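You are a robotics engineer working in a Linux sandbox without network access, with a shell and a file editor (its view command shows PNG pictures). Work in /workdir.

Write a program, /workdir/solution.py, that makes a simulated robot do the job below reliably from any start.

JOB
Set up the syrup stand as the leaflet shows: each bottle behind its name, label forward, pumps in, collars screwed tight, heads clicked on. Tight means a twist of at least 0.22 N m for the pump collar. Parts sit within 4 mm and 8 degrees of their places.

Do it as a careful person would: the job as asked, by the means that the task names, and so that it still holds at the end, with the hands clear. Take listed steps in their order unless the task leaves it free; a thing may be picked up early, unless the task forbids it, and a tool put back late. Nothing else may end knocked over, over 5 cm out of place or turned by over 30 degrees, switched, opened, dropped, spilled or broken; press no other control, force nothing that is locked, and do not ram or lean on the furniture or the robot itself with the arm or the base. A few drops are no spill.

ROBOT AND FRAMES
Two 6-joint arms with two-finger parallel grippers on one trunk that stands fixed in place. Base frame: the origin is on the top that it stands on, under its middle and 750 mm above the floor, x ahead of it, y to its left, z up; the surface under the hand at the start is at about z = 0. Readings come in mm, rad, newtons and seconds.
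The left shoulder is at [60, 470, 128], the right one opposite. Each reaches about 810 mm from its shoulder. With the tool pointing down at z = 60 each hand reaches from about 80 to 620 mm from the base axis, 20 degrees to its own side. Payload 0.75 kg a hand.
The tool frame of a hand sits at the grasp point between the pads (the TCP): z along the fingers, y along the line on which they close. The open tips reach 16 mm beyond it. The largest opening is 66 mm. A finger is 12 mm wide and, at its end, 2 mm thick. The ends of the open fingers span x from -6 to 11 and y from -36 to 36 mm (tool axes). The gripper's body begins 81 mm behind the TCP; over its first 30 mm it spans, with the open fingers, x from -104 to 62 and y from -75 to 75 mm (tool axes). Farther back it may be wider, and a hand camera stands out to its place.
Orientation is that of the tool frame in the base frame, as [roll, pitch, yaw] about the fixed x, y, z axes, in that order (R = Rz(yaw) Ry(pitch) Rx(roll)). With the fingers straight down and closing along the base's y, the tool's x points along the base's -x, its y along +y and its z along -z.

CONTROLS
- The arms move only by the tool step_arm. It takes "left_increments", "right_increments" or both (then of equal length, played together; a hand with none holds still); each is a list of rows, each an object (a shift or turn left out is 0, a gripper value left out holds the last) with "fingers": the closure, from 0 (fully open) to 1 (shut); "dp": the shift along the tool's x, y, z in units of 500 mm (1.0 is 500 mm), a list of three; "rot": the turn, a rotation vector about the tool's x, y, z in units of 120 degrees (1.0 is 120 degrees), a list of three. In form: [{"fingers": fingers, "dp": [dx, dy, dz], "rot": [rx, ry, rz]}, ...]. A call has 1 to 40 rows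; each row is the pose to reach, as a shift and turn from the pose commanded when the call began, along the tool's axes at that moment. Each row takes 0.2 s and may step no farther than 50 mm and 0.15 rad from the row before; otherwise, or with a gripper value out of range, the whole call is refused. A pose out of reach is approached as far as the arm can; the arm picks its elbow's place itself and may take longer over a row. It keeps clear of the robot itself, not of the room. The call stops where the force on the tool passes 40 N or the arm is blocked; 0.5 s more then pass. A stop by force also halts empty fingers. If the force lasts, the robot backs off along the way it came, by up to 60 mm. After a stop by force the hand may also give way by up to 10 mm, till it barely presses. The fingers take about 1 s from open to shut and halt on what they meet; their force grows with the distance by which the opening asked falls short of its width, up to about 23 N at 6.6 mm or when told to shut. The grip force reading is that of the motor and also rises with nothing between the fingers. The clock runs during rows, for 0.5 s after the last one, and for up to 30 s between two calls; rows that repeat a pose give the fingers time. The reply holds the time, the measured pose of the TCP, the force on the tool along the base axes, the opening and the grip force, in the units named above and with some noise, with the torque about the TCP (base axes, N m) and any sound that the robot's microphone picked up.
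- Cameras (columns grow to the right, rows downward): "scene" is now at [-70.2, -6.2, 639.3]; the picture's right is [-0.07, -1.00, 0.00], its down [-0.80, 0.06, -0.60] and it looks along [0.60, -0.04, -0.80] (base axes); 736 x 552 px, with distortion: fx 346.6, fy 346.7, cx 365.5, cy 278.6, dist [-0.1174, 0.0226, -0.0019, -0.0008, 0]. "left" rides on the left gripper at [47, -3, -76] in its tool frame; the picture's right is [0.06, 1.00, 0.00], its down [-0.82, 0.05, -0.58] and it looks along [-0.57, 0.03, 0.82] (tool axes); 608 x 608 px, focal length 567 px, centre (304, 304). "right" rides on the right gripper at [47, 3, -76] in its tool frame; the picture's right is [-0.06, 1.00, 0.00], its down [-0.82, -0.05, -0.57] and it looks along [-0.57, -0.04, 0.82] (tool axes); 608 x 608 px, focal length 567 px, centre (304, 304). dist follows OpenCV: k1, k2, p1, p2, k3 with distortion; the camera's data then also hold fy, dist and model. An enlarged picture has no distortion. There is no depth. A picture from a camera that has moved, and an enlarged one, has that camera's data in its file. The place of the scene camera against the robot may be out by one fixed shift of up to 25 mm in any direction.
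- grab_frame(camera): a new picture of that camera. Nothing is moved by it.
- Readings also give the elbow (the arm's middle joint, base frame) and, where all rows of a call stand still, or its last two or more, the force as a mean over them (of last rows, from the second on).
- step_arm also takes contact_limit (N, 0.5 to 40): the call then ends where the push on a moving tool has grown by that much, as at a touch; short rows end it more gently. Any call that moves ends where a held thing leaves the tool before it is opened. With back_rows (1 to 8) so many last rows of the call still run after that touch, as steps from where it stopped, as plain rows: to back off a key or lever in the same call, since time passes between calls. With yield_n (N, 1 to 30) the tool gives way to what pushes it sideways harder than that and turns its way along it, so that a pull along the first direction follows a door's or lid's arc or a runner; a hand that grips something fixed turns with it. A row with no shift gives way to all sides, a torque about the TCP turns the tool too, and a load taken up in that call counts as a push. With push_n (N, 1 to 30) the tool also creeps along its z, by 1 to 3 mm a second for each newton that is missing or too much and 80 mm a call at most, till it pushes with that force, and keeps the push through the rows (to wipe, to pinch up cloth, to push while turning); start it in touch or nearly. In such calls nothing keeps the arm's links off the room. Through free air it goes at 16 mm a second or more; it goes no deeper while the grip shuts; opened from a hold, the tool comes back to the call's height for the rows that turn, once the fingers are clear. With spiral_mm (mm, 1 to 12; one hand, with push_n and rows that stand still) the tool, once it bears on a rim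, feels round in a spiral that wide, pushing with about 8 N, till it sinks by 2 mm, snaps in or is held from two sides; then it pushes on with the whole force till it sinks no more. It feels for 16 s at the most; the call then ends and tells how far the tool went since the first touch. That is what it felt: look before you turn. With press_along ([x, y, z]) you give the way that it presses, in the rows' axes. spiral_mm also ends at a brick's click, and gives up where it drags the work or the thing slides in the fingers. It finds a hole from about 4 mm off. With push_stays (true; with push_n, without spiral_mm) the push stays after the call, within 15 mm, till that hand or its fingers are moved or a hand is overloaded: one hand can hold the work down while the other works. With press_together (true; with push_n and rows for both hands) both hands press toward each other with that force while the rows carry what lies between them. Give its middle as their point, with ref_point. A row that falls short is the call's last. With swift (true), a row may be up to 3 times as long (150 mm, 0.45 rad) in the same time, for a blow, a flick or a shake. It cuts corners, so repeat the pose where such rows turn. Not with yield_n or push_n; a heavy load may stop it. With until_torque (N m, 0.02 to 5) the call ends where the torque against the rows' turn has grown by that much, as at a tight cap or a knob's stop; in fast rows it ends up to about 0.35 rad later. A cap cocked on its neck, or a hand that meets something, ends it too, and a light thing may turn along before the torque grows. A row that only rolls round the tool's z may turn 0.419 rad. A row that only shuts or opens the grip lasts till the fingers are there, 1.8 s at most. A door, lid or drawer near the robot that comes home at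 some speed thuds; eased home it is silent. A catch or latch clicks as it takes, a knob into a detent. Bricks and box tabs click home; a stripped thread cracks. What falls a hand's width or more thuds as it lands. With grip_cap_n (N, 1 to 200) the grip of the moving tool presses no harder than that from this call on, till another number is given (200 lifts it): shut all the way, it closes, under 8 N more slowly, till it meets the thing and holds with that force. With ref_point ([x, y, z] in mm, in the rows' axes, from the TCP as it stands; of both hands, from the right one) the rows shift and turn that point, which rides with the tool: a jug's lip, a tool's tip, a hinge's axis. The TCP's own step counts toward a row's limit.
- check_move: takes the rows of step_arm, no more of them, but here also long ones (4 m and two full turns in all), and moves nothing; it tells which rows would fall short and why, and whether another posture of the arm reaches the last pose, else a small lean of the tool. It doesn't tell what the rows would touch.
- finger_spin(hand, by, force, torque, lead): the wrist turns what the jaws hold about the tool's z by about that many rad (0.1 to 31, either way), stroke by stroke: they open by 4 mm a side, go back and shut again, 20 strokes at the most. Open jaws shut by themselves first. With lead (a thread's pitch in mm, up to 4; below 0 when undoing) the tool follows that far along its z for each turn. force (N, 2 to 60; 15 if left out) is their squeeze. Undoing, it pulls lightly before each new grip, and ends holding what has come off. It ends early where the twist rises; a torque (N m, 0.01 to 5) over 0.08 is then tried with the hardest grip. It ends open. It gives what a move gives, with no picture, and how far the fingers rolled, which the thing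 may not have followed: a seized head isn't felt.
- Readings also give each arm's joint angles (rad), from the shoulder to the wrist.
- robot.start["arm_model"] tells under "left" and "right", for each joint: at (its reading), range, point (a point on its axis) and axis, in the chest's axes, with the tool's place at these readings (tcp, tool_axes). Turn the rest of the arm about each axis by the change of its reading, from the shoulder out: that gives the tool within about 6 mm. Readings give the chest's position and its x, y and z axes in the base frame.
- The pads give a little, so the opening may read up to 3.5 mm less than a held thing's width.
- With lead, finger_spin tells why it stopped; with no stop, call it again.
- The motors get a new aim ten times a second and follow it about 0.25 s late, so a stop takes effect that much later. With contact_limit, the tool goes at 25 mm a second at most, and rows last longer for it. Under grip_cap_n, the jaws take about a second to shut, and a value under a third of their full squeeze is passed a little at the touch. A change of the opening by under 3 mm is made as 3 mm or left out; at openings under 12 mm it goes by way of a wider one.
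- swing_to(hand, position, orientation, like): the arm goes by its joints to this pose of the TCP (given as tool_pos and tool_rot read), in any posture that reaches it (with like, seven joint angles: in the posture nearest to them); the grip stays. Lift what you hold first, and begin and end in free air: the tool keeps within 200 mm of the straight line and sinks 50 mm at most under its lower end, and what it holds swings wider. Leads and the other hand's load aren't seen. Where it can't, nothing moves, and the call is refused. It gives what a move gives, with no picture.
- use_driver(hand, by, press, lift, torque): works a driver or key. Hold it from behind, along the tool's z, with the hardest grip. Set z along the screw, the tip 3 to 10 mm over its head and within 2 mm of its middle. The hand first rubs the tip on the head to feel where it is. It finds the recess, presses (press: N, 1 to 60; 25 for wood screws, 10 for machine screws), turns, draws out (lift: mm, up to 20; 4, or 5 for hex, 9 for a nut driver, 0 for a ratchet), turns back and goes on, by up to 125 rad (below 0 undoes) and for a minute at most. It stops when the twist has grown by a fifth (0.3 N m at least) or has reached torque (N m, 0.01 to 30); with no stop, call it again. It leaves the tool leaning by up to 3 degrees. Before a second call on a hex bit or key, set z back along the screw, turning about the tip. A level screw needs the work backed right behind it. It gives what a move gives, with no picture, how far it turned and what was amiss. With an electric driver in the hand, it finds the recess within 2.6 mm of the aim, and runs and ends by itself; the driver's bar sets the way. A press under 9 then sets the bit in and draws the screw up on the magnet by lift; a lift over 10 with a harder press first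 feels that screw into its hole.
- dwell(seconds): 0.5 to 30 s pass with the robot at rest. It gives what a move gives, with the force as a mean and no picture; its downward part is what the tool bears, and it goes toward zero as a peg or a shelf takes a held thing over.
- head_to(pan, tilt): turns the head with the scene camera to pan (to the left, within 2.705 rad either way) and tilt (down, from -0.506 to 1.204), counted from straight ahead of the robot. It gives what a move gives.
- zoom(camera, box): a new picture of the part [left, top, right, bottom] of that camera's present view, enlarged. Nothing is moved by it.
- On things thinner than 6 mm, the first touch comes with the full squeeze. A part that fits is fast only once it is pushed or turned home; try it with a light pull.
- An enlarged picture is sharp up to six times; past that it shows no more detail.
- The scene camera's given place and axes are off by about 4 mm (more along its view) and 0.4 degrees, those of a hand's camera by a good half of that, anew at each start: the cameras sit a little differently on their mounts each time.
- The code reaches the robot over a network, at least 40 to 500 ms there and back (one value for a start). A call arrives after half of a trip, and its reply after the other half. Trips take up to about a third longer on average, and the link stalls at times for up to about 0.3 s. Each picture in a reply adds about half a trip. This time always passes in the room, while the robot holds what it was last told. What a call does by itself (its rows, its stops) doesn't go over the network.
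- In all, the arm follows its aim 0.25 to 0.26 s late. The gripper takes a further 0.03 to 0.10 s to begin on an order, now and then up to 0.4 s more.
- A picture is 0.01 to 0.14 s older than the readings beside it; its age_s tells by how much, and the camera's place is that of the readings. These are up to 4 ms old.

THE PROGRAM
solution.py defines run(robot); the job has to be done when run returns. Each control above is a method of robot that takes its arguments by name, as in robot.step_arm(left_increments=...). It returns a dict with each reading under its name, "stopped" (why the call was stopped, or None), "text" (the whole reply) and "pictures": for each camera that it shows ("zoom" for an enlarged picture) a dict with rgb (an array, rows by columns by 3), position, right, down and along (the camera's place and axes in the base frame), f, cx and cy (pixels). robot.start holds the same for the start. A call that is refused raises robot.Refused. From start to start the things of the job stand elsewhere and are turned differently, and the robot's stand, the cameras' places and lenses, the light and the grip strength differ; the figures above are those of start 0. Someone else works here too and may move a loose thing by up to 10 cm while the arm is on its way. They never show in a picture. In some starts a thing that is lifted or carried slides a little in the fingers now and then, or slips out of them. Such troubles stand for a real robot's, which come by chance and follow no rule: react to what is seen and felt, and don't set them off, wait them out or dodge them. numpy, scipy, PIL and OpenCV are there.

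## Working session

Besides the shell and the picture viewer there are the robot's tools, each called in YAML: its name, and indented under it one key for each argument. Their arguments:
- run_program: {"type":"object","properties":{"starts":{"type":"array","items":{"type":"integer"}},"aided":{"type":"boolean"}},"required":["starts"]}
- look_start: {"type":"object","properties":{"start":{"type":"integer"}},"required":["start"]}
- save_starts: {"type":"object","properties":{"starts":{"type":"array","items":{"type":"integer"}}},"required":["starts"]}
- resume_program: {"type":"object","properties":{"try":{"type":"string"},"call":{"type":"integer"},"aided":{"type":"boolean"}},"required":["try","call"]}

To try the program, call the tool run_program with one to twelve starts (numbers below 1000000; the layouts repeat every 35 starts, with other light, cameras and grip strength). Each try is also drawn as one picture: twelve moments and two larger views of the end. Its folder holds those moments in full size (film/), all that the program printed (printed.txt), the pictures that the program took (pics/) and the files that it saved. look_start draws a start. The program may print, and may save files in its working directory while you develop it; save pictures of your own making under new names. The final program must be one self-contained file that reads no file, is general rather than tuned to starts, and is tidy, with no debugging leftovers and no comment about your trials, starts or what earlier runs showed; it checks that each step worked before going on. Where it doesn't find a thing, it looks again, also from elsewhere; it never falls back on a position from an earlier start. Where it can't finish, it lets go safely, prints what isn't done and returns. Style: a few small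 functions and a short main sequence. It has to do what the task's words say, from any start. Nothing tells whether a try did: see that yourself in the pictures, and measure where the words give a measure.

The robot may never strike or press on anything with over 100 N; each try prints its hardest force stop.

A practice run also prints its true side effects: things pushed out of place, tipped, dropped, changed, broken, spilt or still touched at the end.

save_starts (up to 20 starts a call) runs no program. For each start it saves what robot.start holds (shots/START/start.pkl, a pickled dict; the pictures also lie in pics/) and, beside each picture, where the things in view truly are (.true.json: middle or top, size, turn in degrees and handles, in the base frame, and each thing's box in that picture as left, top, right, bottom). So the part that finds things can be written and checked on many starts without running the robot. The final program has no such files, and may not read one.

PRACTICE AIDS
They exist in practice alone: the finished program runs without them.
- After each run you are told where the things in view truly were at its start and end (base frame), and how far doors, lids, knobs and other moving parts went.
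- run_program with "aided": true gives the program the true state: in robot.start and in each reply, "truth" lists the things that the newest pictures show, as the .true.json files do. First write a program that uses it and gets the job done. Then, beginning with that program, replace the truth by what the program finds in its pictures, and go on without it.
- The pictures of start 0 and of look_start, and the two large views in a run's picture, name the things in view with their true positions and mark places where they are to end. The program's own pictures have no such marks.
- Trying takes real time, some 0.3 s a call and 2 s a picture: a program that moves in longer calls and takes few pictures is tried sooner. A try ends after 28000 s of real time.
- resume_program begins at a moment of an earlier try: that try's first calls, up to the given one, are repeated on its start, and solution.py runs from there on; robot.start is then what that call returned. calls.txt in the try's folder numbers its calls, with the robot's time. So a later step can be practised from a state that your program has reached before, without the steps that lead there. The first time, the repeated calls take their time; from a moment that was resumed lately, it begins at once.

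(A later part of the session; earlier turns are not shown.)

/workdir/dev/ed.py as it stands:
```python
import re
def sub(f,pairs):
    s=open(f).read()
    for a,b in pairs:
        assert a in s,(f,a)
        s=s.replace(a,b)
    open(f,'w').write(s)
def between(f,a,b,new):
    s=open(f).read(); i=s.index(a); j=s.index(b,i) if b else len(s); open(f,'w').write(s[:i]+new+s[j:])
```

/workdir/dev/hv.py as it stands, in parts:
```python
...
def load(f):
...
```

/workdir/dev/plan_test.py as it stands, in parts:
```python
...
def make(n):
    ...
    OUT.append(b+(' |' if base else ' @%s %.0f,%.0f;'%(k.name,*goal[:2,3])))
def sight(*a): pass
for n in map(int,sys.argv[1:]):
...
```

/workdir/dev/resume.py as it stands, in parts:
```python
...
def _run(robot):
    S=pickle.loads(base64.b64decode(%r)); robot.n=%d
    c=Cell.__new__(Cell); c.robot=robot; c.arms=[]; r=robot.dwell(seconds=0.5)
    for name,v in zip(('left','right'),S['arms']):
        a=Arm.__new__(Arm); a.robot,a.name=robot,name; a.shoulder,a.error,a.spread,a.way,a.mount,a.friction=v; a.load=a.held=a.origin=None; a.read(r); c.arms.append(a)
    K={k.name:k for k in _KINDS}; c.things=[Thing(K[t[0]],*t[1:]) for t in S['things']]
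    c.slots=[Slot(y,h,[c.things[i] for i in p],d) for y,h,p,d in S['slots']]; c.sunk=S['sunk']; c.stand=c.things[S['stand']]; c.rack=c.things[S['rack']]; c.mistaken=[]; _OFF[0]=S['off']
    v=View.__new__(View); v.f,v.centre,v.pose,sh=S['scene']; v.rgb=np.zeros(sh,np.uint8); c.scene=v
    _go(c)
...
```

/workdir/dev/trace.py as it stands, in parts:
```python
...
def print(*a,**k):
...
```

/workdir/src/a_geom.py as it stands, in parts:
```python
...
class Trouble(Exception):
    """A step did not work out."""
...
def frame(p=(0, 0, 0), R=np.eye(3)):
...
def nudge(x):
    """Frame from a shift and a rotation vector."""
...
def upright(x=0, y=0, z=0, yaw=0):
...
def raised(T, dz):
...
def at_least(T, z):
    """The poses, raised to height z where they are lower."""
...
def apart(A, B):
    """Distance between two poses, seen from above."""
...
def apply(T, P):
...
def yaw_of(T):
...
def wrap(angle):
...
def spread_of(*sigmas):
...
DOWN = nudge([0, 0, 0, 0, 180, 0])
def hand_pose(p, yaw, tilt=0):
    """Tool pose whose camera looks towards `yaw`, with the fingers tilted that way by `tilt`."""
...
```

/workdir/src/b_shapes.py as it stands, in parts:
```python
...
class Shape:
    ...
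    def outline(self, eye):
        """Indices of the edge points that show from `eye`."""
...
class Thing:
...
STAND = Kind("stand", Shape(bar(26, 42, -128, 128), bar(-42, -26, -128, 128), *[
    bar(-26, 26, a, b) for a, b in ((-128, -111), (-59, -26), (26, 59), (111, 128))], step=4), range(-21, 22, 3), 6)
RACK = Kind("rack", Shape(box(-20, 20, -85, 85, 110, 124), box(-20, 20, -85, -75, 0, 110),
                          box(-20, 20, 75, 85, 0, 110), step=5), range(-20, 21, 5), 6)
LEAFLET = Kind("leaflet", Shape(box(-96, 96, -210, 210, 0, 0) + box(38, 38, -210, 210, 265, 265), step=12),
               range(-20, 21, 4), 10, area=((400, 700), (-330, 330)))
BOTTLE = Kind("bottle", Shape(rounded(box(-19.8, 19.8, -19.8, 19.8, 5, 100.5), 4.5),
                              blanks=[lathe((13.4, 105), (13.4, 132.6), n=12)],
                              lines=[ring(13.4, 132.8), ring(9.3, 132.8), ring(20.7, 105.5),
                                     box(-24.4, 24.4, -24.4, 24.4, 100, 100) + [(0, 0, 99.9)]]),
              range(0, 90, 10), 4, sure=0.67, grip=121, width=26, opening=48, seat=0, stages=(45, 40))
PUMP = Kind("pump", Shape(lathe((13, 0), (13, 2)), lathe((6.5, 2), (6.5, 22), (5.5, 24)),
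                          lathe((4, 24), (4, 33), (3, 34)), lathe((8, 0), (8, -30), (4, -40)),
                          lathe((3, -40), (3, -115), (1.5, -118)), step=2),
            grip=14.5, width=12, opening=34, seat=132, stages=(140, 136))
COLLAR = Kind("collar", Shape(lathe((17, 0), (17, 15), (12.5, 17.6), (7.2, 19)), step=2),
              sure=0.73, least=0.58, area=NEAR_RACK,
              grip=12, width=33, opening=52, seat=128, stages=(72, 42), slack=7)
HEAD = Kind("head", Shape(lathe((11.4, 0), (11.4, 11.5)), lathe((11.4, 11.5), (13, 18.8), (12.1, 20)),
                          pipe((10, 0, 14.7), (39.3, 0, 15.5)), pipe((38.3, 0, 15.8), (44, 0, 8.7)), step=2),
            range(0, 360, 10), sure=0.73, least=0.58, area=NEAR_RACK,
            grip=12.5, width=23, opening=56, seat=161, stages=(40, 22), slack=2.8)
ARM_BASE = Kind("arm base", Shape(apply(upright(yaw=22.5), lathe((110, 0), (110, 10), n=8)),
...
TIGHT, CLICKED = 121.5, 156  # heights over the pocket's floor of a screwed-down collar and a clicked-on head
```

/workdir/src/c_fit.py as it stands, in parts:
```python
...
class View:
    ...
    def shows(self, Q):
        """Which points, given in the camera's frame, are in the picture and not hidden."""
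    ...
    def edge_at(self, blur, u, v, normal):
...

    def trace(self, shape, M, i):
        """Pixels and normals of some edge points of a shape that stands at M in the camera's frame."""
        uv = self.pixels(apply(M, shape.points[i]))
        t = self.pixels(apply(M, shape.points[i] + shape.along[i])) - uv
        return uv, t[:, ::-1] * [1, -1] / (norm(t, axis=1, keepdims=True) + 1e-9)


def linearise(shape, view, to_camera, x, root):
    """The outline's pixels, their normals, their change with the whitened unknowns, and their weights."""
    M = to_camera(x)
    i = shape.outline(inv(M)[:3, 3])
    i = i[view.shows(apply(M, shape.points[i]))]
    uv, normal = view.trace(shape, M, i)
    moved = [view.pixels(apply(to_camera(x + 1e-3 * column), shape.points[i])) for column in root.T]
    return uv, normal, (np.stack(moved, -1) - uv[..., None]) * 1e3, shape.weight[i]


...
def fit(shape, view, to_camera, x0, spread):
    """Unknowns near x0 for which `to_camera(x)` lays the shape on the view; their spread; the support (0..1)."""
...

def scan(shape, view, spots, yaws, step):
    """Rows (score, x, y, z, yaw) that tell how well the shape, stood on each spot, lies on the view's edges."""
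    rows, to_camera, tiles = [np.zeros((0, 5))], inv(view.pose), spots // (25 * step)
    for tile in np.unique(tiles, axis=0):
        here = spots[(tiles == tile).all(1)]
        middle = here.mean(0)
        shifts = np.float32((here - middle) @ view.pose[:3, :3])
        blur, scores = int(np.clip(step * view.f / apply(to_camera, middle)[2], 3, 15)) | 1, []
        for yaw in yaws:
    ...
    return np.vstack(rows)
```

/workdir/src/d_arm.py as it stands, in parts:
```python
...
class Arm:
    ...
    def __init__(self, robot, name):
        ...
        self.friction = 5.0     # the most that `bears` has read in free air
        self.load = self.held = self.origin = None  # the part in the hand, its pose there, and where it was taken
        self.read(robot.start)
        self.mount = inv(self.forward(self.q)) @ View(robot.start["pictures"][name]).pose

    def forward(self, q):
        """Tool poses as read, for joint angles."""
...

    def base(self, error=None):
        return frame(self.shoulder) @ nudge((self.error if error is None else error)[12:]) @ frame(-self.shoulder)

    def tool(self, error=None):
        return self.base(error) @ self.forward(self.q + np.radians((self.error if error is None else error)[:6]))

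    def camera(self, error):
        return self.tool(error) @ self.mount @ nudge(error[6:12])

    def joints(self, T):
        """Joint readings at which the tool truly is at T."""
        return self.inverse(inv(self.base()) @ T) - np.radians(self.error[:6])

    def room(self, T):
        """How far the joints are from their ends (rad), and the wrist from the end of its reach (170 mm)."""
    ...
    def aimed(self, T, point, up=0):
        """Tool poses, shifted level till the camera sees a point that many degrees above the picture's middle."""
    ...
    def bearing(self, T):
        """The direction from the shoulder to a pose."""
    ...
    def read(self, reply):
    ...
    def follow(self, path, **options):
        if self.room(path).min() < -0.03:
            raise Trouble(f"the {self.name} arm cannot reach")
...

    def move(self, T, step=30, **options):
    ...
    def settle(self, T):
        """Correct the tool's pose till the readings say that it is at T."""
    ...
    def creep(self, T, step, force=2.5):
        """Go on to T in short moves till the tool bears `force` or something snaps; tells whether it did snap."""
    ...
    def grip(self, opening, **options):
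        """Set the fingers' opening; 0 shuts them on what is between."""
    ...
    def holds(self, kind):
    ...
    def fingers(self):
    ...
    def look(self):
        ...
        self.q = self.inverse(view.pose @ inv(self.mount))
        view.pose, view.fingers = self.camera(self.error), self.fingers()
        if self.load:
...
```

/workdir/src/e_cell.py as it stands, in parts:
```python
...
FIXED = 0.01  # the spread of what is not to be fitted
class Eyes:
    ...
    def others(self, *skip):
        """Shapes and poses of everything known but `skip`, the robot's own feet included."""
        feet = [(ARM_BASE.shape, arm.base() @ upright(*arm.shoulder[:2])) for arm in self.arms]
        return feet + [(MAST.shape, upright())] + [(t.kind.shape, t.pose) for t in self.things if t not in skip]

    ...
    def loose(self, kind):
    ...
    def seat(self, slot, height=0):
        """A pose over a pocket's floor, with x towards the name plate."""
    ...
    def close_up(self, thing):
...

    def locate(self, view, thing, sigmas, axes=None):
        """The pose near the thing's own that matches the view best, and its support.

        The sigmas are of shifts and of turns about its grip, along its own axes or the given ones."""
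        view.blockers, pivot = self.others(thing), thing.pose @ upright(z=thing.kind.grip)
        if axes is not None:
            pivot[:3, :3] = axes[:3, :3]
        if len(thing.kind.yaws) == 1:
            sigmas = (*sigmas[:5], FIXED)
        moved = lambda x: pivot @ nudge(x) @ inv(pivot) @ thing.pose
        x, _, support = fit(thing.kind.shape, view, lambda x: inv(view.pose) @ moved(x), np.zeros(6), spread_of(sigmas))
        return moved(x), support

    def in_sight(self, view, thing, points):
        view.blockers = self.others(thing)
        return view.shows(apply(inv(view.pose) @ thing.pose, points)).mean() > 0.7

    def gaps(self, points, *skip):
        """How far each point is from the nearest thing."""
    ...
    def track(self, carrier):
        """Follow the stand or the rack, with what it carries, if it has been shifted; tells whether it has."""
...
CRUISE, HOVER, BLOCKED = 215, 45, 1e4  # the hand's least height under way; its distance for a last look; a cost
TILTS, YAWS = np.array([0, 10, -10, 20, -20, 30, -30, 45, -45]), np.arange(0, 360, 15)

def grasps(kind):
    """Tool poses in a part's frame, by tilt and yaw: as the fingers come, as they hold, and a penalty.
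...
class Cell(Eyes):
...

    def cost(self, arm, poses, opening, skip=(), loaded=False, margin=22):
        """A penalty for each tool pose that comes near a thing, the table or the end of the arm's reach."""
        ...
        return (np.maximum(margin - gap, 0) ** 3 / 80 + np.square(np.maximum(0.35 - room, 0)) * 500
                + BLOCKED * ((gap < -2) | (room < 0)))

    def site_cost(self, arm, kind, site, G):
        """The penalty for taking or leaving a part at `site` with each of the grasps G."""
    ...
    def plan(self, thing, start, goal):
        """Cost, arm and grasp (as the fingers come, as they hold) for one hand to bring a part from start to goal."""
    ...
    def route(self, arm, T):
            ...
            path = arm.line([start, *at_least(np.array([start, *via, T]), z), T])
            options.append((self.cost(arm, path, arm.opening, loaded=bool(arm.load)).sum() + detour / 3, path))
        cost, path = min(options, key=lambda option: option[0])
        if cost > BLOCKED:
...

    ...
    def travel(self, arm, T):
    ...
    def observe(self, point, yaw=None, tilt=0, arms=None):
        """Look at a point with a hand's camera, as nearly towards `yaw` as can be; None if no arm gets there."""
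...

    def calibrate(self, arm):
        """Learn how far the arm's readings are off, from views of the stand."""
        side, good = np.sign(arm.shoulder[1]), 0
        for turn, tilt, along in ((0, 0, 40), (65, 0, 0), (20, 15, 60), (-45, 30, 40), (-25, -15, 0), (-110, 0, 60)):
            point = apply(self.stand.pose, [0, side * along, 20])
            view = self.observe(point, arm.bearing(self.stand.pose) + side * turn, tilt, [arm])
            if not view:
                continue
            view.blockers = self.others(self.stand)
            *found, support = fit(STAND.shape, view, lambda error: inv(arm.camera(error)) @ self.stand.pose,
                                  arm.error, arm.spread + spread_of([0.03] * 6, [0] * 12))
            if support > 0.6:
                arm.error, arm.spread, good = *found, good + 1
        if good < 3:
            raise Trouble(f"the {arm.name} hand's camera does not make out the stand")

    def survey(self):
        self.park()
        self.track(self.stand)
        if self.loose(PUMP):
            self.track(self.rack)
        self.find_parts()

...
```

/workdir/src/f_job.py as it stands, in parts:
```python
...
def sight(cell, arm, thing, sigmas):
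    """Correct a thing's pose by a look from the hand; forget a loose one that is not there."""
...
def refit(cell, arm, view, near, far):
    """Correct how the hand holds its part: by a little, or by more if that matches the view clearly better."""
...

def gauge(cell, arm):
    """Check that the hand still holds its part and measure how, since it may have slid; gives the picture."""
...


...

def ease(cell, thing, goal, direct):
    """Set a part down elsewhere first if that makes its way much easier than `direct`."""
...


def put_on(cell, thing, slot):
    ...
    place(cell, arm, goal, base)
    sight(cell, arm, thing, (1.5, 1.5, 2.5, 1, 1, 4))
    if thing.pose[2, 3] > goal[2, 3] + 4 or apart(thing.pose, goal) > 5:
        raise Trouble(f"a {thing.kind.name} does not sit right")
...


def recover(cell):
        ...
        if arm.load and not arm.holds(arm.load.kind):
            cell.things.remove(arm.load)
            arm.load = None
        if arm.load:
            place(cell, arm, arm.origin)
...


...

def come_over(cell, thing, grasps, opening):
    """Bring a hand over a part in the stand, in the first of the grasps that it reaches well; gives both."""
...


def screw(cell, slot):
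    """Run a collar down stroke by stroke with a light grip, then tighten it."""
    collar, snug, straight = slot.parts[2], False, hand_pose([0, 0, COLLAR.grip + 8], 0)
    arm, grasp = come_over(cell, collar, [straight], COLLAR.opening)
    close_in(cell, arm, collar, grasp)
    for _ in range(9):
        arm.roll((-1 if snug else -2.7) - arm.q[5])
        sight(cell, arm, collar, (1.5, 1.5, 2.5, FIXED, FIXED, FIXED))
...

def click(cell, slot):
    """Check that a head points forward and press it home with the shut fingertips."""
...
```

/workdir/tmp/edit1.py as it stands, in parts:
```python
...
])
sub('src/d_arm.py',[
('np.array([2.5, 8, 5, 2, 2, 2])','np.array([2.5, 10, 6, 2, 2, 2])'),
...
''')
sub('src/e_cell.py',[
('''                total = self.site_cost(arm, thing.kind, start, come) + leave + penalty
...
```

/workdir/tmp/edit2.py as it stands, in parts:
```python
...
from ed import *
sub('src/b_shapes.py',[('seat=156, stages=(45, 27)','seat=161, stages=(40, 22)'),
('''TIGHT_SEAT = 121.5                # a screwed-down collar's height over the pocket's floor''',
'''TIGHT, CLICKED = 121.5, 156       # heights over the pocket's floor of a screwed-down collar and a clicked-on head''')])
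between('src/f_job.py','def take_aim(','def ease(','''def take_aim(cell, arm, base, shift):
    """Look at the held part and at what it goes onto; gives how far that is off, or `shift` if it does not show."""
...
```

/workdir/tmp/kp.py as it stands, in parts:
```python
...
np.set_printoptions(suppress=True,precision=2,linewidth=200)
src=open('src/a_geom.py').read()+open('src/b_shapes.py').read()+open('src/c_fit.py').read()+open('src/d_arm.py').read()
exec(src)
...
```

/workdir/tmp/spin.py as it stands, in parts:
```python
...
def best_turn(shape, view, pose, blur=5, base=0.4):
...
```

View /workdir/tmp/a.png

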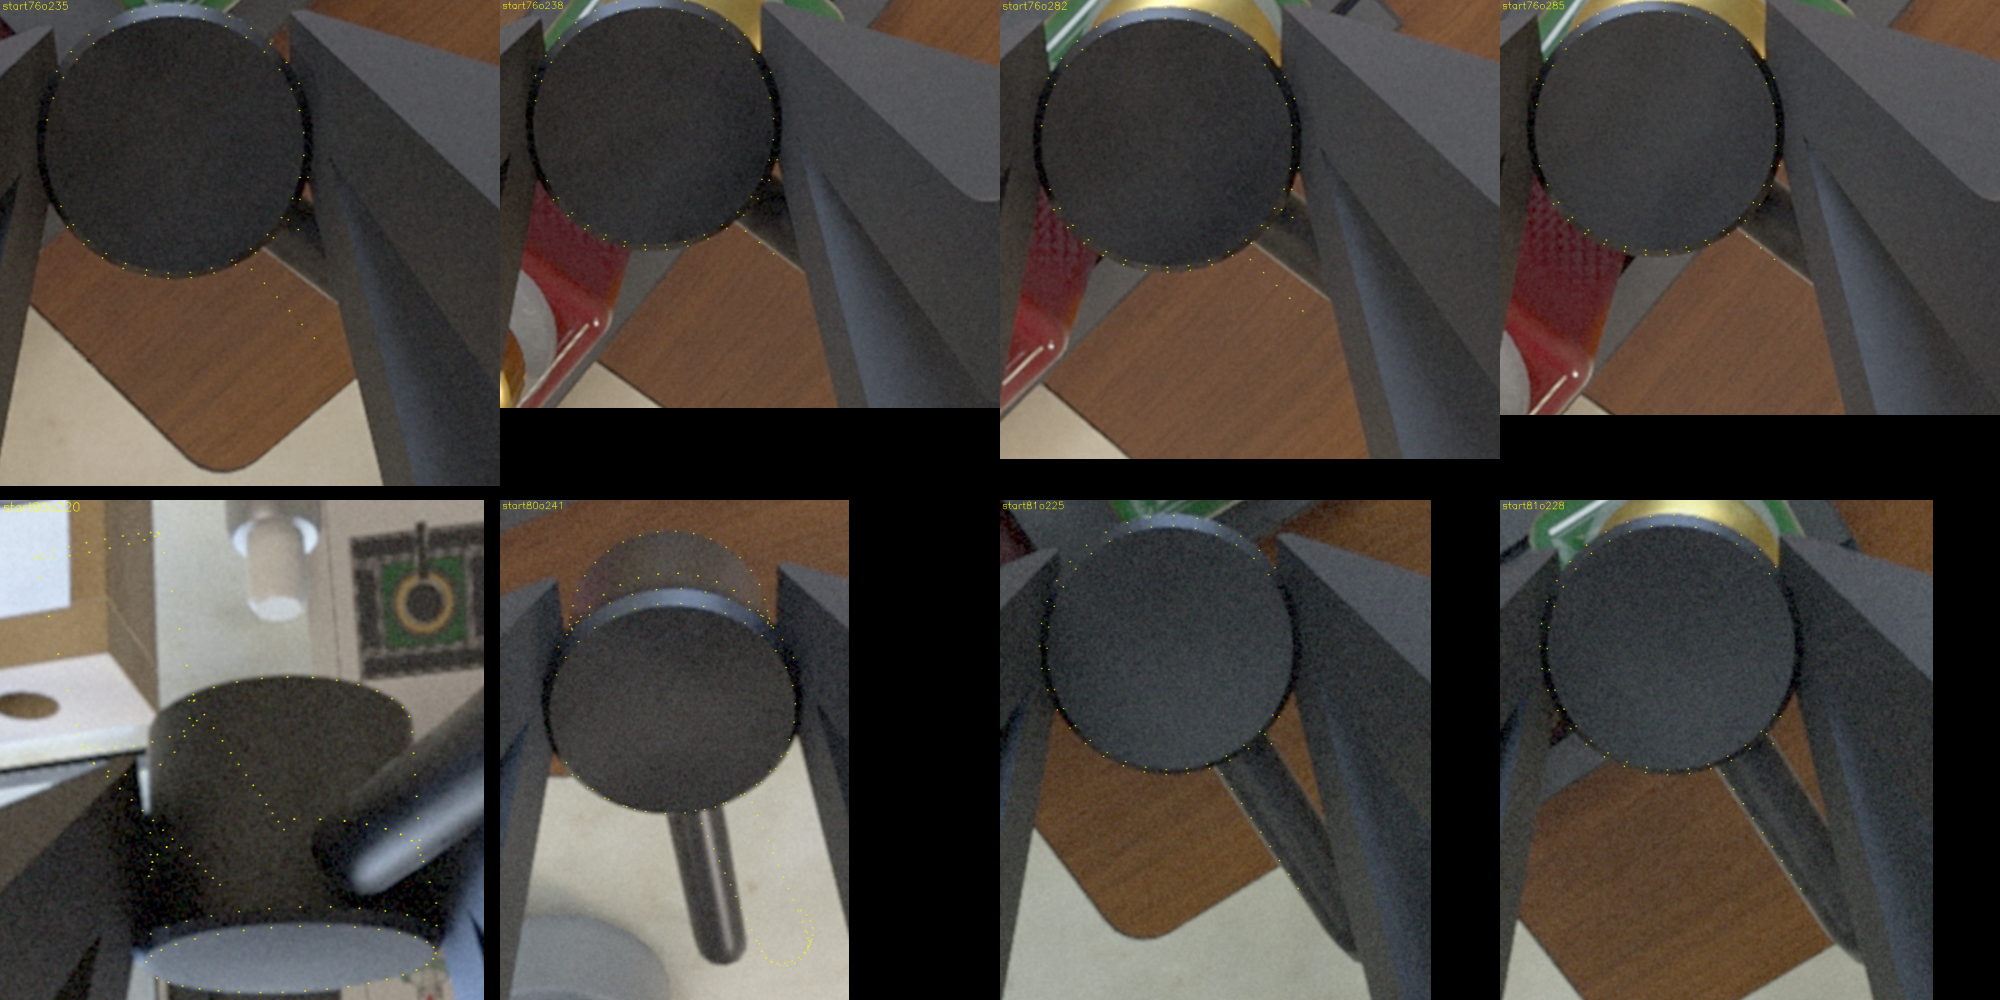

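```bash
cd /workdir && cp -r src old/src_027 && cat > tmp/edit3.py <<'EOF'
import sys; sys.path.insert(0,'dev')
from ed import *
sub('src/b_shapes.py',[("stages=(40, 22), slack=2.8","stages=(40, 13), slack=2.8")])
sub('src/c_fit.py',[("def scan(shape, view, spots, yaws, step):",'''def best_turn(shape, view, pose):
    """The turn about its own axis that lays the most of a shape's outline on edges; small turns are favoured."""
    def evidence(yaw):
        M = inv(view.pose) @ pose @ upright(yaw=yaw)
        i = view.outline(shape, M)
        uv, normal = view.trace(shape, M, i)
        return shape.weight[i] @ (view.edge_at(3, *uv.T, normal) - 0.5) - min(0.12 * abs(yaw), 7)
    return max(range(-180, 180, 6), key=evidence)


def scan(shape, view, spots, yaws, step):'''),
('''    def trace(self, shape, M, i):''','''    def outline(self, shape, M):
        """Indices of the edge points that show of a shape that stands at M in the camera's frame."""
        i = shape.outline(inv(M)[:3, 3])
        return i[self.shows(apply(M, shape.points[i]))]

    def trace(self, shape, M, i):'''),
('''    i = shape.outline(inv(M)[:3, 3])
    i = i[view.shows(apply(M, shape.points[i]))]
    uv, normal = view.trace(shape, M, i)
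    moved''','''    i = view.outline(shape, M)
    uv, normal = view.trace(shape, M, i)
    moved''')])
sub('src/d_arm.py',[
("        self.load = self.held = self.origin = None  # the part in the hand, its pose there, and where it was taken\n",
 "        self.load = self.held = None    # the part in the hand and its pose there\n        self.origin = self.goal = None  # where that was taken and where it is to go\n"),
('''    def tool(self, error=None):
        return self.base(error) @ self.forward(self.q + np.radians((self.error if error is None else error)[:6]))

    def camera(self, error):
        return self.tool(error) @ self.mount @ nudge(error[6:12])
''','''    def tool(self):
        return self.base(self.error) @ self.forward(self.q + np.radians(self.error[:6]))

    def camera(self, q, error):
        return self.base(error) @ self.forward(q + np.radians(error[:6])) @ self.mount @ nudge(error[6:12])
'''),
('''    def base(self, error=None):
        return frame(self.shoulder) @ nudge((self.error if error is None else error)[12:]) @ frame(-self.shoulder)
''','''    def base(self, error):
        return frame(self.shoulder) @ nudge(error[12:]) @ frame(-self.shoulder)
'''),
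("inv(self.base()) @ T","inv(self.base(self.error)) @ T"),
("self.room(path).min() < -0.03","self.room(path).min() < -0.15"),
("self.camera(self.error), self.fingers()","self.camera(self.q, self.error), self.fingers()"),
])
sub('src/e_cell.py',[("arm.base() @","arm.base(arm.error) @"),
("TILTS, YAWS = np.array([0, 10, -10, 20, -20, 30, -30, 45, -45])","TILTS, YAWS = np.array([0, 10, -10, 20, -20, 30, -30, 45])"),
("loaded=False, margin=22):","loaded=False, margin=22, leeway=0):"),
("+ BLOCKED * ((gap < -2) | (room < 0)))","+ BLOCKED * ((gap < -2 - 4 * leeway) | (room < 0.04 - 0.15 * leeway)))"),
('''            options.append((self.cost(arm, path, arm.opening, loaded=bool(arm.load)).sum() + detour / 3, path))
''','''            cost = self.cost(arm, path, arm.opening, loaded=bool(arm.load), leeway=1)
            rising = (apart(path, start) < 0.1) & (cost > BLOCKED)
            options.append((np.where(rising, 200, cost).sum() + detour / 3, path))
'''),
])
between('src/e_cell.py','    def locate(self','    def in_sight','''    def locate(self, view, thing, sigmas, axes=None):
        """The pose near the thing's own that matches the view best, and its support; a spout is sought all round.

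        The sigmas are of shifts and of turns about its grip, along its own axes or the given ones."""
        view.blockers, kind = self.others(thing), thing.kind
        spread = spread_of(sigmas[:5], sigmas[5] if len(kind.yaws) > 1 else FIXED)

        def match(pose):
            pivot = frame(apply(pose, [0, 0, kind.grip]), (pose if axes is None else axes)[:3, :3])
            moved = lambda x: pivot @ nudge(x) @ inv(pivot) @ pose
            x, _, support = fit(kind.shape, view, lambda x: inv(view.pose) @ moved(x), np.zeros(6), spread)
            return moved(x), support

        pose, support = match(thing.pose)
        turn = best_turn(kind.shape, view, pose) if kind is HEAD else 0
        return match(pose @ upright(yaw=turn)) if turn else (pose, support)

''')
between('src/e_cell.py','    def calibrate(self','    def survey','''    def calibrate(self, arm):
        """Learn how far the arm's readings are off from views of the stand, the best match first."""
        def match(view, q):
            view.blockers = self.others(self.stand)
            return fit(STAND.shape, view, lambda error: inv(arm.camera(q, error)) @ self.stand.pose,
                       arm.error, arm.spread + spread_of([0.03] * 6, [0] * 12))

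        side, views = np.sign(arm.shoulder[1]), []
        for turn, tilt, along in ((0, 0, 40), (65, 0, 0), (20, 15, 60), (-45, 30, 40), (-25, -15, 0), (-110, 0, 60)):
            point = apply(self.stand.pose, [0, side * along, 20])
            if view := self.observe(point, arm.bearing(self.stand.pose) + side * turn, tilt, [arm]):
                views.append((view, arm.q))
        for used in range(max(len(views), 3)):
            matches = [match(*view) for view in views]
            supports = [support for _, _, support in matches]
            if max(supports, default=0) > 0.6:
                arm.error, arm.spread, _ = matches[np.argmax(supports)]
                del views[np.argmax(supports)]
            elif used < 3:
                raise Trouble(f"the {arm.name} hand's camera does not make out the stand")

''')
between('src/f_job.py','def gauge(','def ease(','''def check_grip(arm):
    if not arm.holds(arm.load.kind):
        raise Trouble(f"a {arm.load.kind.name} has slipped from the fingers")


def gauge(cell, arm):
    """Check that the hand still holds its part and measure how, since it may have slid; gives the picture."""
    check_grip(arm)
    view = arm.look()
    if arm.load.kind is BOTTLE:  # its foot is out of the hand camera's sight
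        refit(cell, arm, cell.close_up(arm.load), (1.5, 1.5, 1.5, 1, 1.5, 1.5), (3, 1.5, 4, 1, 6, 3))
        refit(cell, arm, view, (1.5, 1, 1.5, 0.3, 0.3, 1), (4, 1.5, 5, 0.3, 0.3, 2))
    else:
        refit(cell, arm, view, (1.5, 1, 1.5, 1, 1, 2), (4, 1.5, 5, 1.5 if arm.load.kind is PUMP else 4, 7, 5))
    return view


def close_in(cell, arm, thing, grasp):
    """From just above, bring the open fingers round a thing."""
    arm.move(thing.pose @ grasp @ upright(z=-27), 10)
    arm.creep(thing.pose @ grasp, 10)
    if (inv(arm.tool()) @ thing.pose @ grasp)[2, 3] > 6:
        raise Trouble(f"the fingers met something on their way to a {thing.kind.name}")
    sight(cell, arm, thing, (1.5, 1.5, 1, FIXED, FIXED, 2))
    arm.settle(thing.pose @ grasp)


def approach(cell, thing, goal):
    """Bring the hand that suits a part and its goal over the part; gives the arm and the grasp."""
    for _ in range(3):
        cost, arm, come, hold = cell.plan(thing, thing.pose, goal)
        if cost > BLOCKED:
            break
        expected, lean = thing.pose, FIXED if thing.pose[2, 3] < 150 else 3
        arm.grip(thing.kind.opening, grip_cap_n=200)
        thing.tried.append((arm, come))
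        cell.travel(arm, thing.pose @ come @ upright(z=-HOVER))
        sight(cell, arm, thing, (4, 4, 2, lean, lean, 4))
        if abs(yaw_of(inv(expected) @ thing.pose)) < 12:
            return arm, come, hold
        thing.tried.pop()
    raise Trouble(f"a {thing.kind.name} is out of reach")


def pick(cell, thing, goal):
    """Lift a part in a grasp that suits its goal; gives the arm."""
    arm, come, hold = approach(cell, thing, goal)
    close_in(cell, arm, thing, come)
    held, origin = inv(arm.tool()) @ thing.pose @ come @ inv(hold), thing.pose
    arm.grip(0)
    if not arm.holds(thing.kind):
        raise Trouble(f"the fingers missed a {thing.kind.name}")
    arm.load, arm.origin, arm.goal = thing, origin, goal
    arm.held = upright(y=-apply(held, [0, 0, thing.kind.grip])[1]) @ held
    arm.move(raised(arm.tool(), thing.kind.stages[0]), 15)
    gauge(cell, arm)
    arm.origin = upright(*origin[:3, 3], yaw_of(thing.pose))
    return arm


def take_aim(cell, arm, goal, base):
    """Carry the held part to near its goal and look at what it goes onto; gives the goal as it shows from there."""
    T = raised(goal, arm.load.kind.stages[0]) @ inv(arm.held)
    if base and arm.load.kind in (COLLAR, HEAD):  # the part would hide its base
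        aside = arm.aimed(T, np.r_[goal[:2, 3], 165], 22)
        T = aside if cell.cost(arm, aside[None], arm.opening, loaded=True)[0] < 80 else T
    cell.travel(arm, T)
    if base and cell.track(cell.stand):
        raise Trouble("the stand has been shifted")
    view = gauge(cell, arm)
    pose, support = cell.locate(view, base, (1.5, 1.5, 1, FIXED, FIXED, 0.3)) if base else (None, 0)
    return frame((pose - base.pose)[:3, 3]) @ goal if support > 0.68 else goal


def lower(cell, arm, goal, force):
    """Lower the held part towards its goal till the hand bears `force`; gives by how much it has stayed short."""
    high, low = arm.load.kind.stages
    over = lambda height: raised(goal, height) @ inv(arm.held)
    arm.move(over(high), 15)
    arm.move(over(low), 10)
    gauge(cell, arm)
    arm.settle(over(low))
    arm.creep(over(-4), min(low / 5, 10), force)
    gauge(cell, arm)
    return (arm.tool() - over(0))[2, 3]


def place(cell, arm, goal, base=None):
    """Put the held part at `goal` and let go; `base` is the thing that it goes into or onto."""
    thing, kind = arm.load, arm.load.kind
    if len(kind.yaws) == 1:
        turns = np.array([upright(yaw=yaw) for yaw in YAWS])
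        cost = cell.site_cost(arm, kind, goal, turns @ inv(arm.held))
        goal = goal @ turns[np.argmin(cost + 0.03 * np.abs(wrap(YAWS + yaw_of(goal) - yaw_of(thing.pose))))]
    for force in (3, 5, 8):
        aim = take_aim(cell, arm, goal, base)
        short = lower(cell, arm, aim, force)
        if short < (kind.slack if base else 12):
            thing.pose, thing.tried, arm.load = aim, [], None
            arm.grip(kind.opening)
            arm.move(arm.tool() @ upright(z=-HOVER), 15)
            return
        arm.move(raised(arm.tool(), max(kind.stages[0] - short, 10)), 15)
    raise Trouble(f"a {kind.name} does not go home")


''')
sub('src/f_job.py',[
('''    sight(cell, arm, thing, (1.5, 1.5, 2.5, 1, 1, 4))
''','''    sight(cell, arm, thing, (1.5, 1.5, 2.5, 1.5, 1.5, 4))
'''),
('''            cell.things.remove(arm.load)
            arm.load = None
''','''            arm.load.pose = min(arm.origin, arm.goal, key=lambda site: apart(site, arm.tool()))
            arm.load = None
'''),
('''    collar, snug, straight = slot.parts[2], False, hand_pose([0, 0, COLLAR.grip + 8], 0)
    arm, grasp = come_over(cell, collar, [straight], COLLAR.opening)
    close_in(cell, arm, collar, grasp)
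''','''    collar, snug, straight = slot.parts[2], False, hand_pose([0, 0, COLLAR.grip + 8], 0)
    arm, grasp = come_over(cell, collar, straight, HOVER)
    sight(cell, arm, collar, (4, 4, 2, FIXED, FIXED, FIXED))
    close_in(cell, arm, collar, grasp)
''')])
between('src/f_job.py','def come_over(','def screw(','''def come_over(cell, thing, grasp, height):
    """Bring the nearer hand over a part in the stand, facing away from its shoulder; gives the arm and the grasp."""
    arm = min(cell.arms, key=lambda arm: apart(thing.pose, arm.base(arm.error) @ frame(arm.shoulder)))
    grasp = upright(yaw=arm.bearing(thing.pose) - yaw_of(thing.pose)) @ grasp
    arm.grip(thing.kind.opening, grip_cap_n=200)
    cell.travel(arm, raised(thing.pose @ grasp, height))
    return arm, grasp


''')
between('src/f_job.py','def click(','STEPS = ','''def press(cell, arm, head, tips, home):
    """Press a head down with the flat ends of the fingers; tells whether it was heard to click, or is down."""
    T = upright(*head.pose[:2, 3], home[2, 3], yaw_of(head.pose)) @ tips
    arm.grip(15)
    arm.move(raised(T, 18), 10)
    arm.settle(raised(T, 18))
    snapped = arm.creep(raised(T, -19), 3.5, 27)
    down = (arm.tool() - T)[2, 3] < -0.5
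    arm.move(raised(T, 27), 12)
    arm.grip(HEAD.opening)
    head.pose, _ = cell.locate(arm.look(), head, (2, 2, 4, 3, 3, 4))
    return snapped or (down and head.pose[2, 3] < home[2, 3] + 2.5)


def click(cell, slot):
    """Click a head on, if it points forward; failing that, it is to be put on anew."""
    head, home = slot.parts[3], cell.seat(slot, CLICKED)
    arm, tips = come_over(cell, head, hand_pose([0, 0, 38], 0), 22)
    slot.parts.pop()
    sight(cell, arm, head, (2, 2, 2, 2, 2, 5))
    if abs(yaw_of(inv(home) @ head.pose)) > 5.5:
        raise Trouble("a head does not point forward")
    if not any(press(cell, arm, head, tips, home) for _ in range(3)):
        raise Trouble("a head does not click")
    slot.parts.append(head)


''')
EOF
python3 tmp/edit3.py && sed -i 's/a.load=a.held=a.origin=None/a.load=a.held=a.origin=a.goal=None/' dev/resume.py && ./build.sh && grep -n "tool(\(error\|[a-z]\)" src/*.py | head; cat dev/data.py | head -30
```

```text
1355 solution.py
src/d_arm.py:47:    def tool(self):
import json,glob,pickle,sys,time
sys.path.insert(0,'dev')
from tools import loadpic
for f in ('a_geom','b_shapes','c_fit'): exec(open(f'src/{f}.py').read())
exec(open('dev/rec.py').read().replace("open('log.txt', 'w', buffering=1)","sys.stdout").replace("open('moves.txt', 'w', buffering=1)","None").replace("open('truth.txt', 'w', buffering=1)","None"))
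def pose_of(t):
    n=t['name']; c=np.array(t['centre'],float); yaw=wrap(t['yaw']-90)
    if 'head' in n: c[:2]-=16.5*np.array([np.cos(np.radians(yaw)),np.sin(np.radians(yaw))])
    return c[0],c[1],(124 if n=='dip pump' else 0),yaw
def truth(s):
    out={}
    for t in json.load(open(f'shots/{s%35}/pics/000_scene.true.json'))['things']+json.load(open(f'shots/{s%35}/pics/000_right.true.json'))['things']+json.load(open(f'shots/{s%35}/pics/000_left.true.json'))['things']:
        k={'dip pump':'pump','pump collar':'collar','pump head':'head'}.get(t['name'],'bottle' if t['name'].endswith(' syrup') else None)
        if k and pose_of(t) not in out.setdefault(k,[]): out[k].append(pose_of(t))
    y=np.mean([p[1] for p in out['pump']]); out['rack']=[(383,y,0,0)]; out['stand']=[(263,y+230,0,0)]
    return out
STARTS=(4,5,7,9,10,12,15,20,23,25,28,30)
def views(s):
    d=pickle.load(open(f'runs/019_start{s}/out.pkl','rb')); return {k:View(d[k]) for k in ('all','L','R')}
def peaks(rows,gap,n):
    out=[]
    while len(rows) and len(out)<n:
        b=rows[rows[:,0].argmax()]; out.append(b); rows=rows[norm(rows[:,1:3]-b[1:3],axis=1)>gap]
    return out
def spots(x0,x1,y0,y1,step): return np.mgrid[x0:x1:step,y0:y1:step,0:1].reshape(3,-1).T.astype(float)
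```

```bash
cd /workdir && python3 - <<'EOF'
import sys; sys.path.insert(0,'dev')
from ed import *
between('src/f_job.py','def click(','STEPS = ','''def click(cell, slot):
    """Click a head on, if it points forward; failing that, it is to be put on anew."""
    head, home = slot.parts[3], cell.seat(slot, CLICKED)
    arm, tips = come_over(cell, head, hand_pose([0, 0, 38], 0), 22)
    sight(cell, arm, head, (2, 2, 2, 2, 2, 5))
    forward = abs(yaw_of(inv(home) @ head.pose)) < 5.5
    if not (forward and any(press(cell, arm, head, tips, home) for _ in range(3))):
        slot.parts.pop()
        raise Trouble("a head does not click" if forward else "a head does not point forward")


''')
EOF
python3 - <<'EOF'
import glob,pickle,numpy as np,collections
R=collections.defaultdict(list)
for f in glob.glob('/workdir/runs/027_*/o*.pkl'):
    x=pickle.load(open(f,'rb')); t=x['true']
    if x['who']=='sight' and t and np.linalg.norm(t['err'])<5 and t['tilt']<4 and abs(t['dyaw'] if 'head' in f else 0)<6:
        R[f.split('_')[-1][:-4],x['pose'][2,3]>50].append(x['sup'])
for k in sorted(R): print(k,len(R[k]),np.round(np.sort(R[k])[:6],2),np.median(R[k]).round(2))
EOF
sed -i 's/^def sight(\*a): pass/def sight(*a): pass/' dev/plan_test.py; (time python3 dev/plan_test.py 0 2 4 6 8 10 15 18 22 31 32) 2>&1 | grep -E "layout|head|collar|FAIL|real" | cut -c1-200
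```

```text
('bottle', np.False_) 101 [0.53 0.55 0.57 0.57 0.58 0.58] 0.71
('collar', np.False_) 69 [0.7  0.74 0.76 0.78 0.78 0.78] 0.89
('collar', np.True_) 265 [0.64 0.66 0.66 0.69 0.7  0.7 ] 0.9
('head', np.False_) 70 [0.68 0.71 0.72 0.72 0.73 0.74] 0.83
('head', np.True_) 71 [0.61 0.62 0.64 0.65 0.67 0.69] 0.8
('pump', np.True_) 101 [0.66 0.67 0.69 0.7  0.71 0.71] 0.8
layout 0 stand -80.0
   bottle R35 t30 g13 2/29 1/59 @head 150,-120; R19 t20 g16 7/32 3/13 | L24 t30 g22 0/19 0/20 | L8 t10 g22 0/18 0/12 | 12s
   collar R16 t20 g22 0/58 0/28 | R0 t0 g22 0/41 0/17 | R8 t0 g13 23/17 43/17 | 22s
   head R36 t10 g22 0/65 65/17 | R0 t0 g22 36/20 0/24 | R0 t0 g22 0/28 0/27 | 26s
layout 2 stand -80.0
   collar R16 t20 g22 0/30 0/31 | R0 t0 g22 0/37 0/17 | R74 t20 g5 292/67 331/64 | 19s
   head R38 t10 g18 1/55 58/32 | R0 t0 g22 38/40 0/20 | R81 t10 g7 skew 6/18 4/32 | 21s
layout 4 stand -80.0
   collar R16 t20 g22 0/67 0/38 | R3 t0 g16 5/18 0/15 | R65 t45 g9 28/24 21/14 | 13s
   head R39 t10 g16 0/32 73/27 | R5 t0 g15 59/38 1/64 | R100 t20 g13 skew 0/20 97/34 | 26s
layout 6 stand -30.0
   collar R24 t30 g22 0/30 0/25 | R16 t20 g20 0/46 39/61 | R29 t0 g9 132/44 155/15 | 17s
   head R79 t20 g19 0/33 203/61 | R14 t10 g20 82/44 3/21 | R96 t20 g8 skew 52/49 80/22 | 30s
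layout 8 stand -80.0
   collar R16 t20 g22 0/21 0/29 | R2 t0 g17 0/34 0/54 | R41 t20 g9 134/54 170/38 | 13s
   head R40 t10 g15 7/47 86/65 | R0 t0 g19 29/24 0/20 | R144 t20 g5 skew 1/21 108/34 | 25s
layout 10 stand -80.0
   collar R16 t20 g22 0/52 0/39 | R0 t0 g22 0/41 0/17 | R15 t10 g14 32/42 22/14 | 12s
   head R53 t10 g11 19/34 62/32 | R0 t0 g22 25/22 0/25 | R179 t30 g3 skew 25/21 730/61 | 25s
layout 15 stand -30.0
   bottle R25 t10 g12 21/46 1/11 @collar 370,-60; R91 t30 g6 14/34 119/40 @head 130,-100; L33 t30 g22 10/24 22/14 | L47 t30 g12 58/34 175/40 | L0 t0 g22 61/61 0/12 | 23s
   collar R24 t30 g22 0/22 0/27 | R9 t10 g19 1/50 18/68 | R22 t20 g14 40/35 40/15 | 34s
   head L42 t20 g14 23/37 119/30 | R14 t10 g22 0/17 3/26 | R67 t10 g11 skew 3/36 7/30 | 38s
layout 18 stand -30.0
   collar L24 t30 g22 0/25 12/18 | R8 t10 g22 0/57 1/17 | R62 t10 g6 175/41 151/21 | 16s
   head R80 t20 g17 0/20 82/27 | R16 t10 g19 53/41 15/64 | R152 t30 g6 skew 32/19 18/23 | 32s
layout 22 stand -80.0
   collar R16 t20 g22 0/37 0/29 | R0 t0 g20 0/32 0/17 | R31 t20 g11 0/57 0/15 | 9s
   head R68 t10 g10 20/33 125/27 | R20 t10 g18 76/27 6/23 | R148 t45 g8 skew 8/30 22/17 @head 150,-160; R15 t0 g13 218/57 1/28 | 24s
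layout 31 stand -80.0
   collar R16 t20 g22 0/21 0/30 | R0 t0 g22 0/40 0/18 | R0 t0 g22 0/60 0/14 | 12s
   head R36 t10 g22 0/48 65/27 | R0 t0 g22 50/31 0/63 | R204 t20 g-0 skew 184/19 335/58 | 26s
layout 32 stand -80.0
   collar R16 t20 g22 0/27 0/23 | R0 t0 g22 0/37 0/30 | R0 t0 g22 0/39 0/15 | 10s
   head R36 t10 g22 0/48 74/30 | R13 t10 g20 36/22 0/23 | R149 t30 g7 skew 24/56 27/21 | 21s
real	4m54.927s
```

```bash
cd /workdir && cat > tmp/hard.py <<'EOF'
import sys
args=sys.argv[1:]; sys.argv=sys.argv[:1]
exec(open('dev/plan_test.py').read())
for n in map(int,args):
    c=make(n); arm=c.arms[1]
    heads=c.loose(HEAD)
    c.things=[t for t in c.things if t.kind in (STAND,RACK,LEAFLET)]
    for s in c.slots:
        for k,z in ((BOTTLE,0),(PUMP,132),(COLLAR,121.5)): 
            c.things.append(Thing(k,c.seat(s,z)))
    for h in heads:
        c.things.append(h); come,hold,pen=grasps(HEAD)
        cost=c.site_cost(arm,HEAD,h.pose,come); tot=cost+pen
        out=[]
        for k in np.argsort(tot.ravel())[:3]:
            i,j=np.unravel_index(k,tot.shape); T=h.pose@come[i,j]
            out.append('c%.0f+%.0f t%d sk%d yaw%.0f room%.2f'%(cost[i,j],pen[i,j],TILTS[i],(j%13)*10-60,yaw_of(T@DOWN),arm.room(np.array([T,T@upright(z=-45),at_least(T@upright(z=-45),215)])).min()))
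        d=c.plan(h,h.pose,c.seat(c.slots[0],161))[0]
        if d>60: print(n,'rack y %.0f'%c.rack.pose[1,3],'head %.0f %.0f yaw %.0f'%(*h.pose[:2,3],yaw_of(h.pose)),'direct %.0f'%d,' | '.join(out))
        c.things.pop()
EOF
python3 tmp/hard.py $(seq 0 34)
```

```text
0 rack y -310 head 303 -247 yaw -63 direct 160 c22+61 t45 sk-50 yaw67 room0.27 | c40+71 t45 sk-60 yaw57 room0.13 | c89+51 t20 sk-60 yaw57 room0.18
1 rack y -310 head 304 -347 yaw -103 direct 67 c7+36 t45 sk-20 yaw57 room0.25 | c26+21 t-20 sk-30 yaw-133 room0.19 | c25+24 t30 sk-20 yaw57 room0.20
2 rack y -310 head 311 -315 yaw -79 direct 81 c10+31 t-20 sk40 yaw141 room0.55 | c0+41 t-20 sk50 yaw151 room0.47 | c0+49 t-30 sk50 yaw151 room0.52
4 rack y -310 head 320 -353 yaw -86 direct 100 c0+49 t-30 sk50 yaw144 room0.52 | c0+51 t45 sk40 yaw-46 room0.48 | c0+59 t-30 sk60 yaw154 room0.42
6 rack y -260 head 322 -312 yaw -114 direct 96 c23+36 t45 sk-10 yaw56 room0.29 | c3+71 t45 sk-60 yaw6 room0.29 | c35+41 t-20 sk-50 yaw-164 room0.17
7 rack y -310 head 313 -269 yaw -110 direct 82 c21+41 t-20 sk-50 yaw-160 room0.19 | c28+36 t45 sk-10 yaw60 room0.24 | c8+71 t45 sk-60 yaw10 room0.32
8 rack y -310 head 328 -369 yaw -80 direct 144 c2+51 t45 sk40 yaw-40 room0.50 | c5+49 t-30 sk50 yaw150 room0.42 | c1+59 t-30 sk60 yaw160 room0.32
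9 rack y -310 head 321 -295 yaw -104 direct 100 c40+36 t45 sk-20 yaw56 room0.25 | c29+51 t-20 sk-60 yaw-164 room0.19 | c22+71 t45 sk-60 yaw16 room0.21
10 rack y -310 head 439 -238 yaw -92 direct 179 c36+51 t45 sk40 yaw128 room0.26 | c32+61 t45 sk50 yaw138 room0.10 | c82+49 t-30 sk50 yaw-42 room0.24
11 rack y -310 head 323 -388 yaw -96 direct 76 c25+31 t-20 sk-40 yaw-136 room0.23 | c19+41 t45 sk-30 yaw54 room0.32 | c32+29 t-30 sk-30 yaw-126 room0.28
13 rack y -260 head 327 -334 yaw -91 direct 119 c2+61 t45 sk50 yaw-41 room0.52 | c5+59 t-30 sk60 yaw149 room0.50 | c0+71 t45 sk60 yaw-31 room0.53
14 rack y -310 head 331 -329 yaw -93 direct 200 c23+59 t-30 sk60 yaw147 room0.52 | c19+71 t45 sk60 yaw-33 room0.54 | c47+51 t45 sk-40 yaw47 room0.23
15 rack y -260 head 339 -182 yaw -88 direct 10272 c10093+71 t45 sk-60 yaw32 room0.06 | c10230+16 t20 sk20 yaw-68 room0.37 | c10207+61 t45 sk-50 yaw42 room-0.10
15 rack y -260 head 301 -293 yaw -97 direct 67 c2+36 t45 sk-20 yaw63 room0.29 | c6+39 t30 sk40 yaw-57 room0.49 | c5+41 t-20 sk50 yaw133 room0.62
17 rack y -310 head 309 -358 yaw -83 direct 82 c0+39 t-30 sk40 yaw137 room0.58 | c0+41 t45 sk30 yaw-53 room0.44 | c0+41 t-20 sk50 yaw147 room0.44
18 rack y -260 head 333 -229 yaw -96 direct 152 c31+71 t45 sk-60 yaw24 room0.15 | c48+59 t-30 sk-60 yaw-156 room0.04 | c117+59 t30 sk60 yaw-36 room0.63
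21 rack y -260 head 317 -265 yaw -61 direct 81 c4+21 t-20 sk30 yaw149 room0.56 | c1+29 t-30 sk30 yaw149 room0.61 | c3+31 t-20 sk40 yaw159 room0.49
22 rack y -310 head 340 -364 yaw -96 direct 338 c32+71 t45 sk60 yaw-36 room0.53 | c79+61 t45 sk50 yaw-46 room0.52 | c127+59 t30 sk60 yaw-36 room0.48
23 rack y -310 head 332 -332 yaw -95 direct 205 c15+71 t45 sk60 yaw-35 room0.54 | c52+51 t45 sk-40 yaw45 room0.22 | c44+59 t-30 sk60 yaw145 room0.53
26 rack y -310 head 309 -354 yaw -111 direct 65 c2+36 t45 sk-10 yaw59 room0.29 | c24+21 t-20 sk-30 yaw-141 room0.16 | c16+36 t45 sk0 yaw69 room0.38
27 rack y -310 head 304 -351 yaw -102 direct 73 c4+36 t45 sk-20 yaw58 room0.27 | c5+36 t45 sk-10 yaw68 room0.36 | c2+49 t-30 sk50 yaw128 room0.58
28 rack y -260 head 306 -197 yaw -87 direct 195 c53+41 t45 sk-30 yaw63 room0.10 | c61+71 t45 sk-60 yaw33 room0.10 | c132+51 t-20 sk-60 yaw-147 room0.18
30 rack y -260 head 291 -201 yaw -82 direct 70 c19+31 t20 sk-40 yaw58 room0.18 | c25+41 t45 sk-30 yaw68 room0.18 | c34+36 t45 sk-20 yaw78 room0.29
31 rack y -310 head 332 -277 yaw 83 direct 204 c130+41 t45 sk-30 yaw53 room0.19 | c117+59 t30 sk60 yaw-37 room0.64 | c133+51 t-20 sk-60 yaw-157 room0.13
32 rack y -310 head 339 -270 yaw -108 direct 149 c10+71 t45 sk-60 yaw12 room0.24 | c45+59 t-30 sk-60 yaw-168 room0.11 | c47+61 t45 sk-50 yaw22 room0.10
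```

```bash
cd /workdir && ls runs/027_start76/state08* && python3 dev/resume.py runs/027_start76 810 && python3 -m py_compile solution.py
```

```text
runs/027_start76/state0810.pkl
runs/027_start76/state0832.pkl
runs/027_start76/state0855.pkl
runs/027_start76/state0877.pkl
runs/027_start76/state0899.pkl
```

resume_program:
  try: "027_start76"
  call: 810
  aided: true

```text
start 76: the program ran to its end; ended at 1427 s after 40 calls; force stops 1, the hardest at 40 N; side effects: none; picture: runs/028_start76/film.png
truly, at the start (base frame, mm): vanilla syrup middle [279.0, 238.0, 66.0], turned 68.0 degrees; dip pump middle [383.0, -205.0, 82.0], turned -90.0 degrees; cherry syrup middle [385.0, 162.0, 66.0], turned -147.0 degrees; dip pump middle [383.0, -260.0, 82.0], turned -90.0 degrees; mint syrup middle [272.0, 151.0, 66.0], turned -77.0 degrees; dip pump middle [383.0, -315.0, 82.0], turned -90.0 degrees; pump collar middle [101.0, -177.0, 10.0], turned -93.0 degrees; pump head middle [158.0, -203.0, 10.0], turned 8.0 degrees; pump collar middle [251.0, -200.0, 10.0], turned 151.0 degrees; pump head middle [237.0, -327.0, 10.0], turned -41.0 degrees; pump collar middle [409.0, -104.0, 10.0], turned -87.0 degrees; pump head middle [315.0, -327.0, 10.0], turned -24.0 degrees; thumb nut middle [263.0, 520.0, 9.0], turned -90.0 degrees; grounds drawer middle [248.0, 409.0, 21.0], turned -86.0 degrees; domed thumb nut middle [333.0, 520.0, 10.0], turned -90.0 degrees; crank middle [391.0, 451.0, 19.0], turned -93.0 degrees
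truly, at the end (base frame, mm): vanilla syrup middle [262.0, 56.0, 76.0], turned -91.0 degrees; cherry syrup middle [262.0, -29.0, 76.0], turned -90.0 degrees; mint syrup middle [263.0, -115.0, 76.0], turned -90.0 degrees; dip pump middle [264.0, -115.0, 100.0], turned -91.0 degrees; pump collar middle [262.0, 56.0, 140.0], turned -42.0 degrees; pump head middle [246.0, 56.0, 176.0], turned -91.0 degrees; pump collar middle [262.0, -29.0, 140.0], turned 141.0 degrees; pump head middle [246.0, -29.0, 176.0], turned -89.0 degrees; pump collar middle [263.0, -115.0, 140.0], turned -119.0 degrees; pump head middle [247.0, -115.0, 176.0], turned -90.0 degrees; thumb nut middle [263.0, 520.0, 9.0], turned -90.0 degrees; domed thumb nut middle [333.0, 520.0, 10.0], turned -90.0 degrees; grounds drawer middle [248.0, 409.0, 21.0], turned -86.0 degrees; crank middle [391.0, 451.0, 19.0], turned -93.0 degrees; thumb nut middle [198.0, 520.0, 9.0], turned -90.0 degrees; mill case middle [313.0, 660.0, 53.0], turned -90.0 degrees
```

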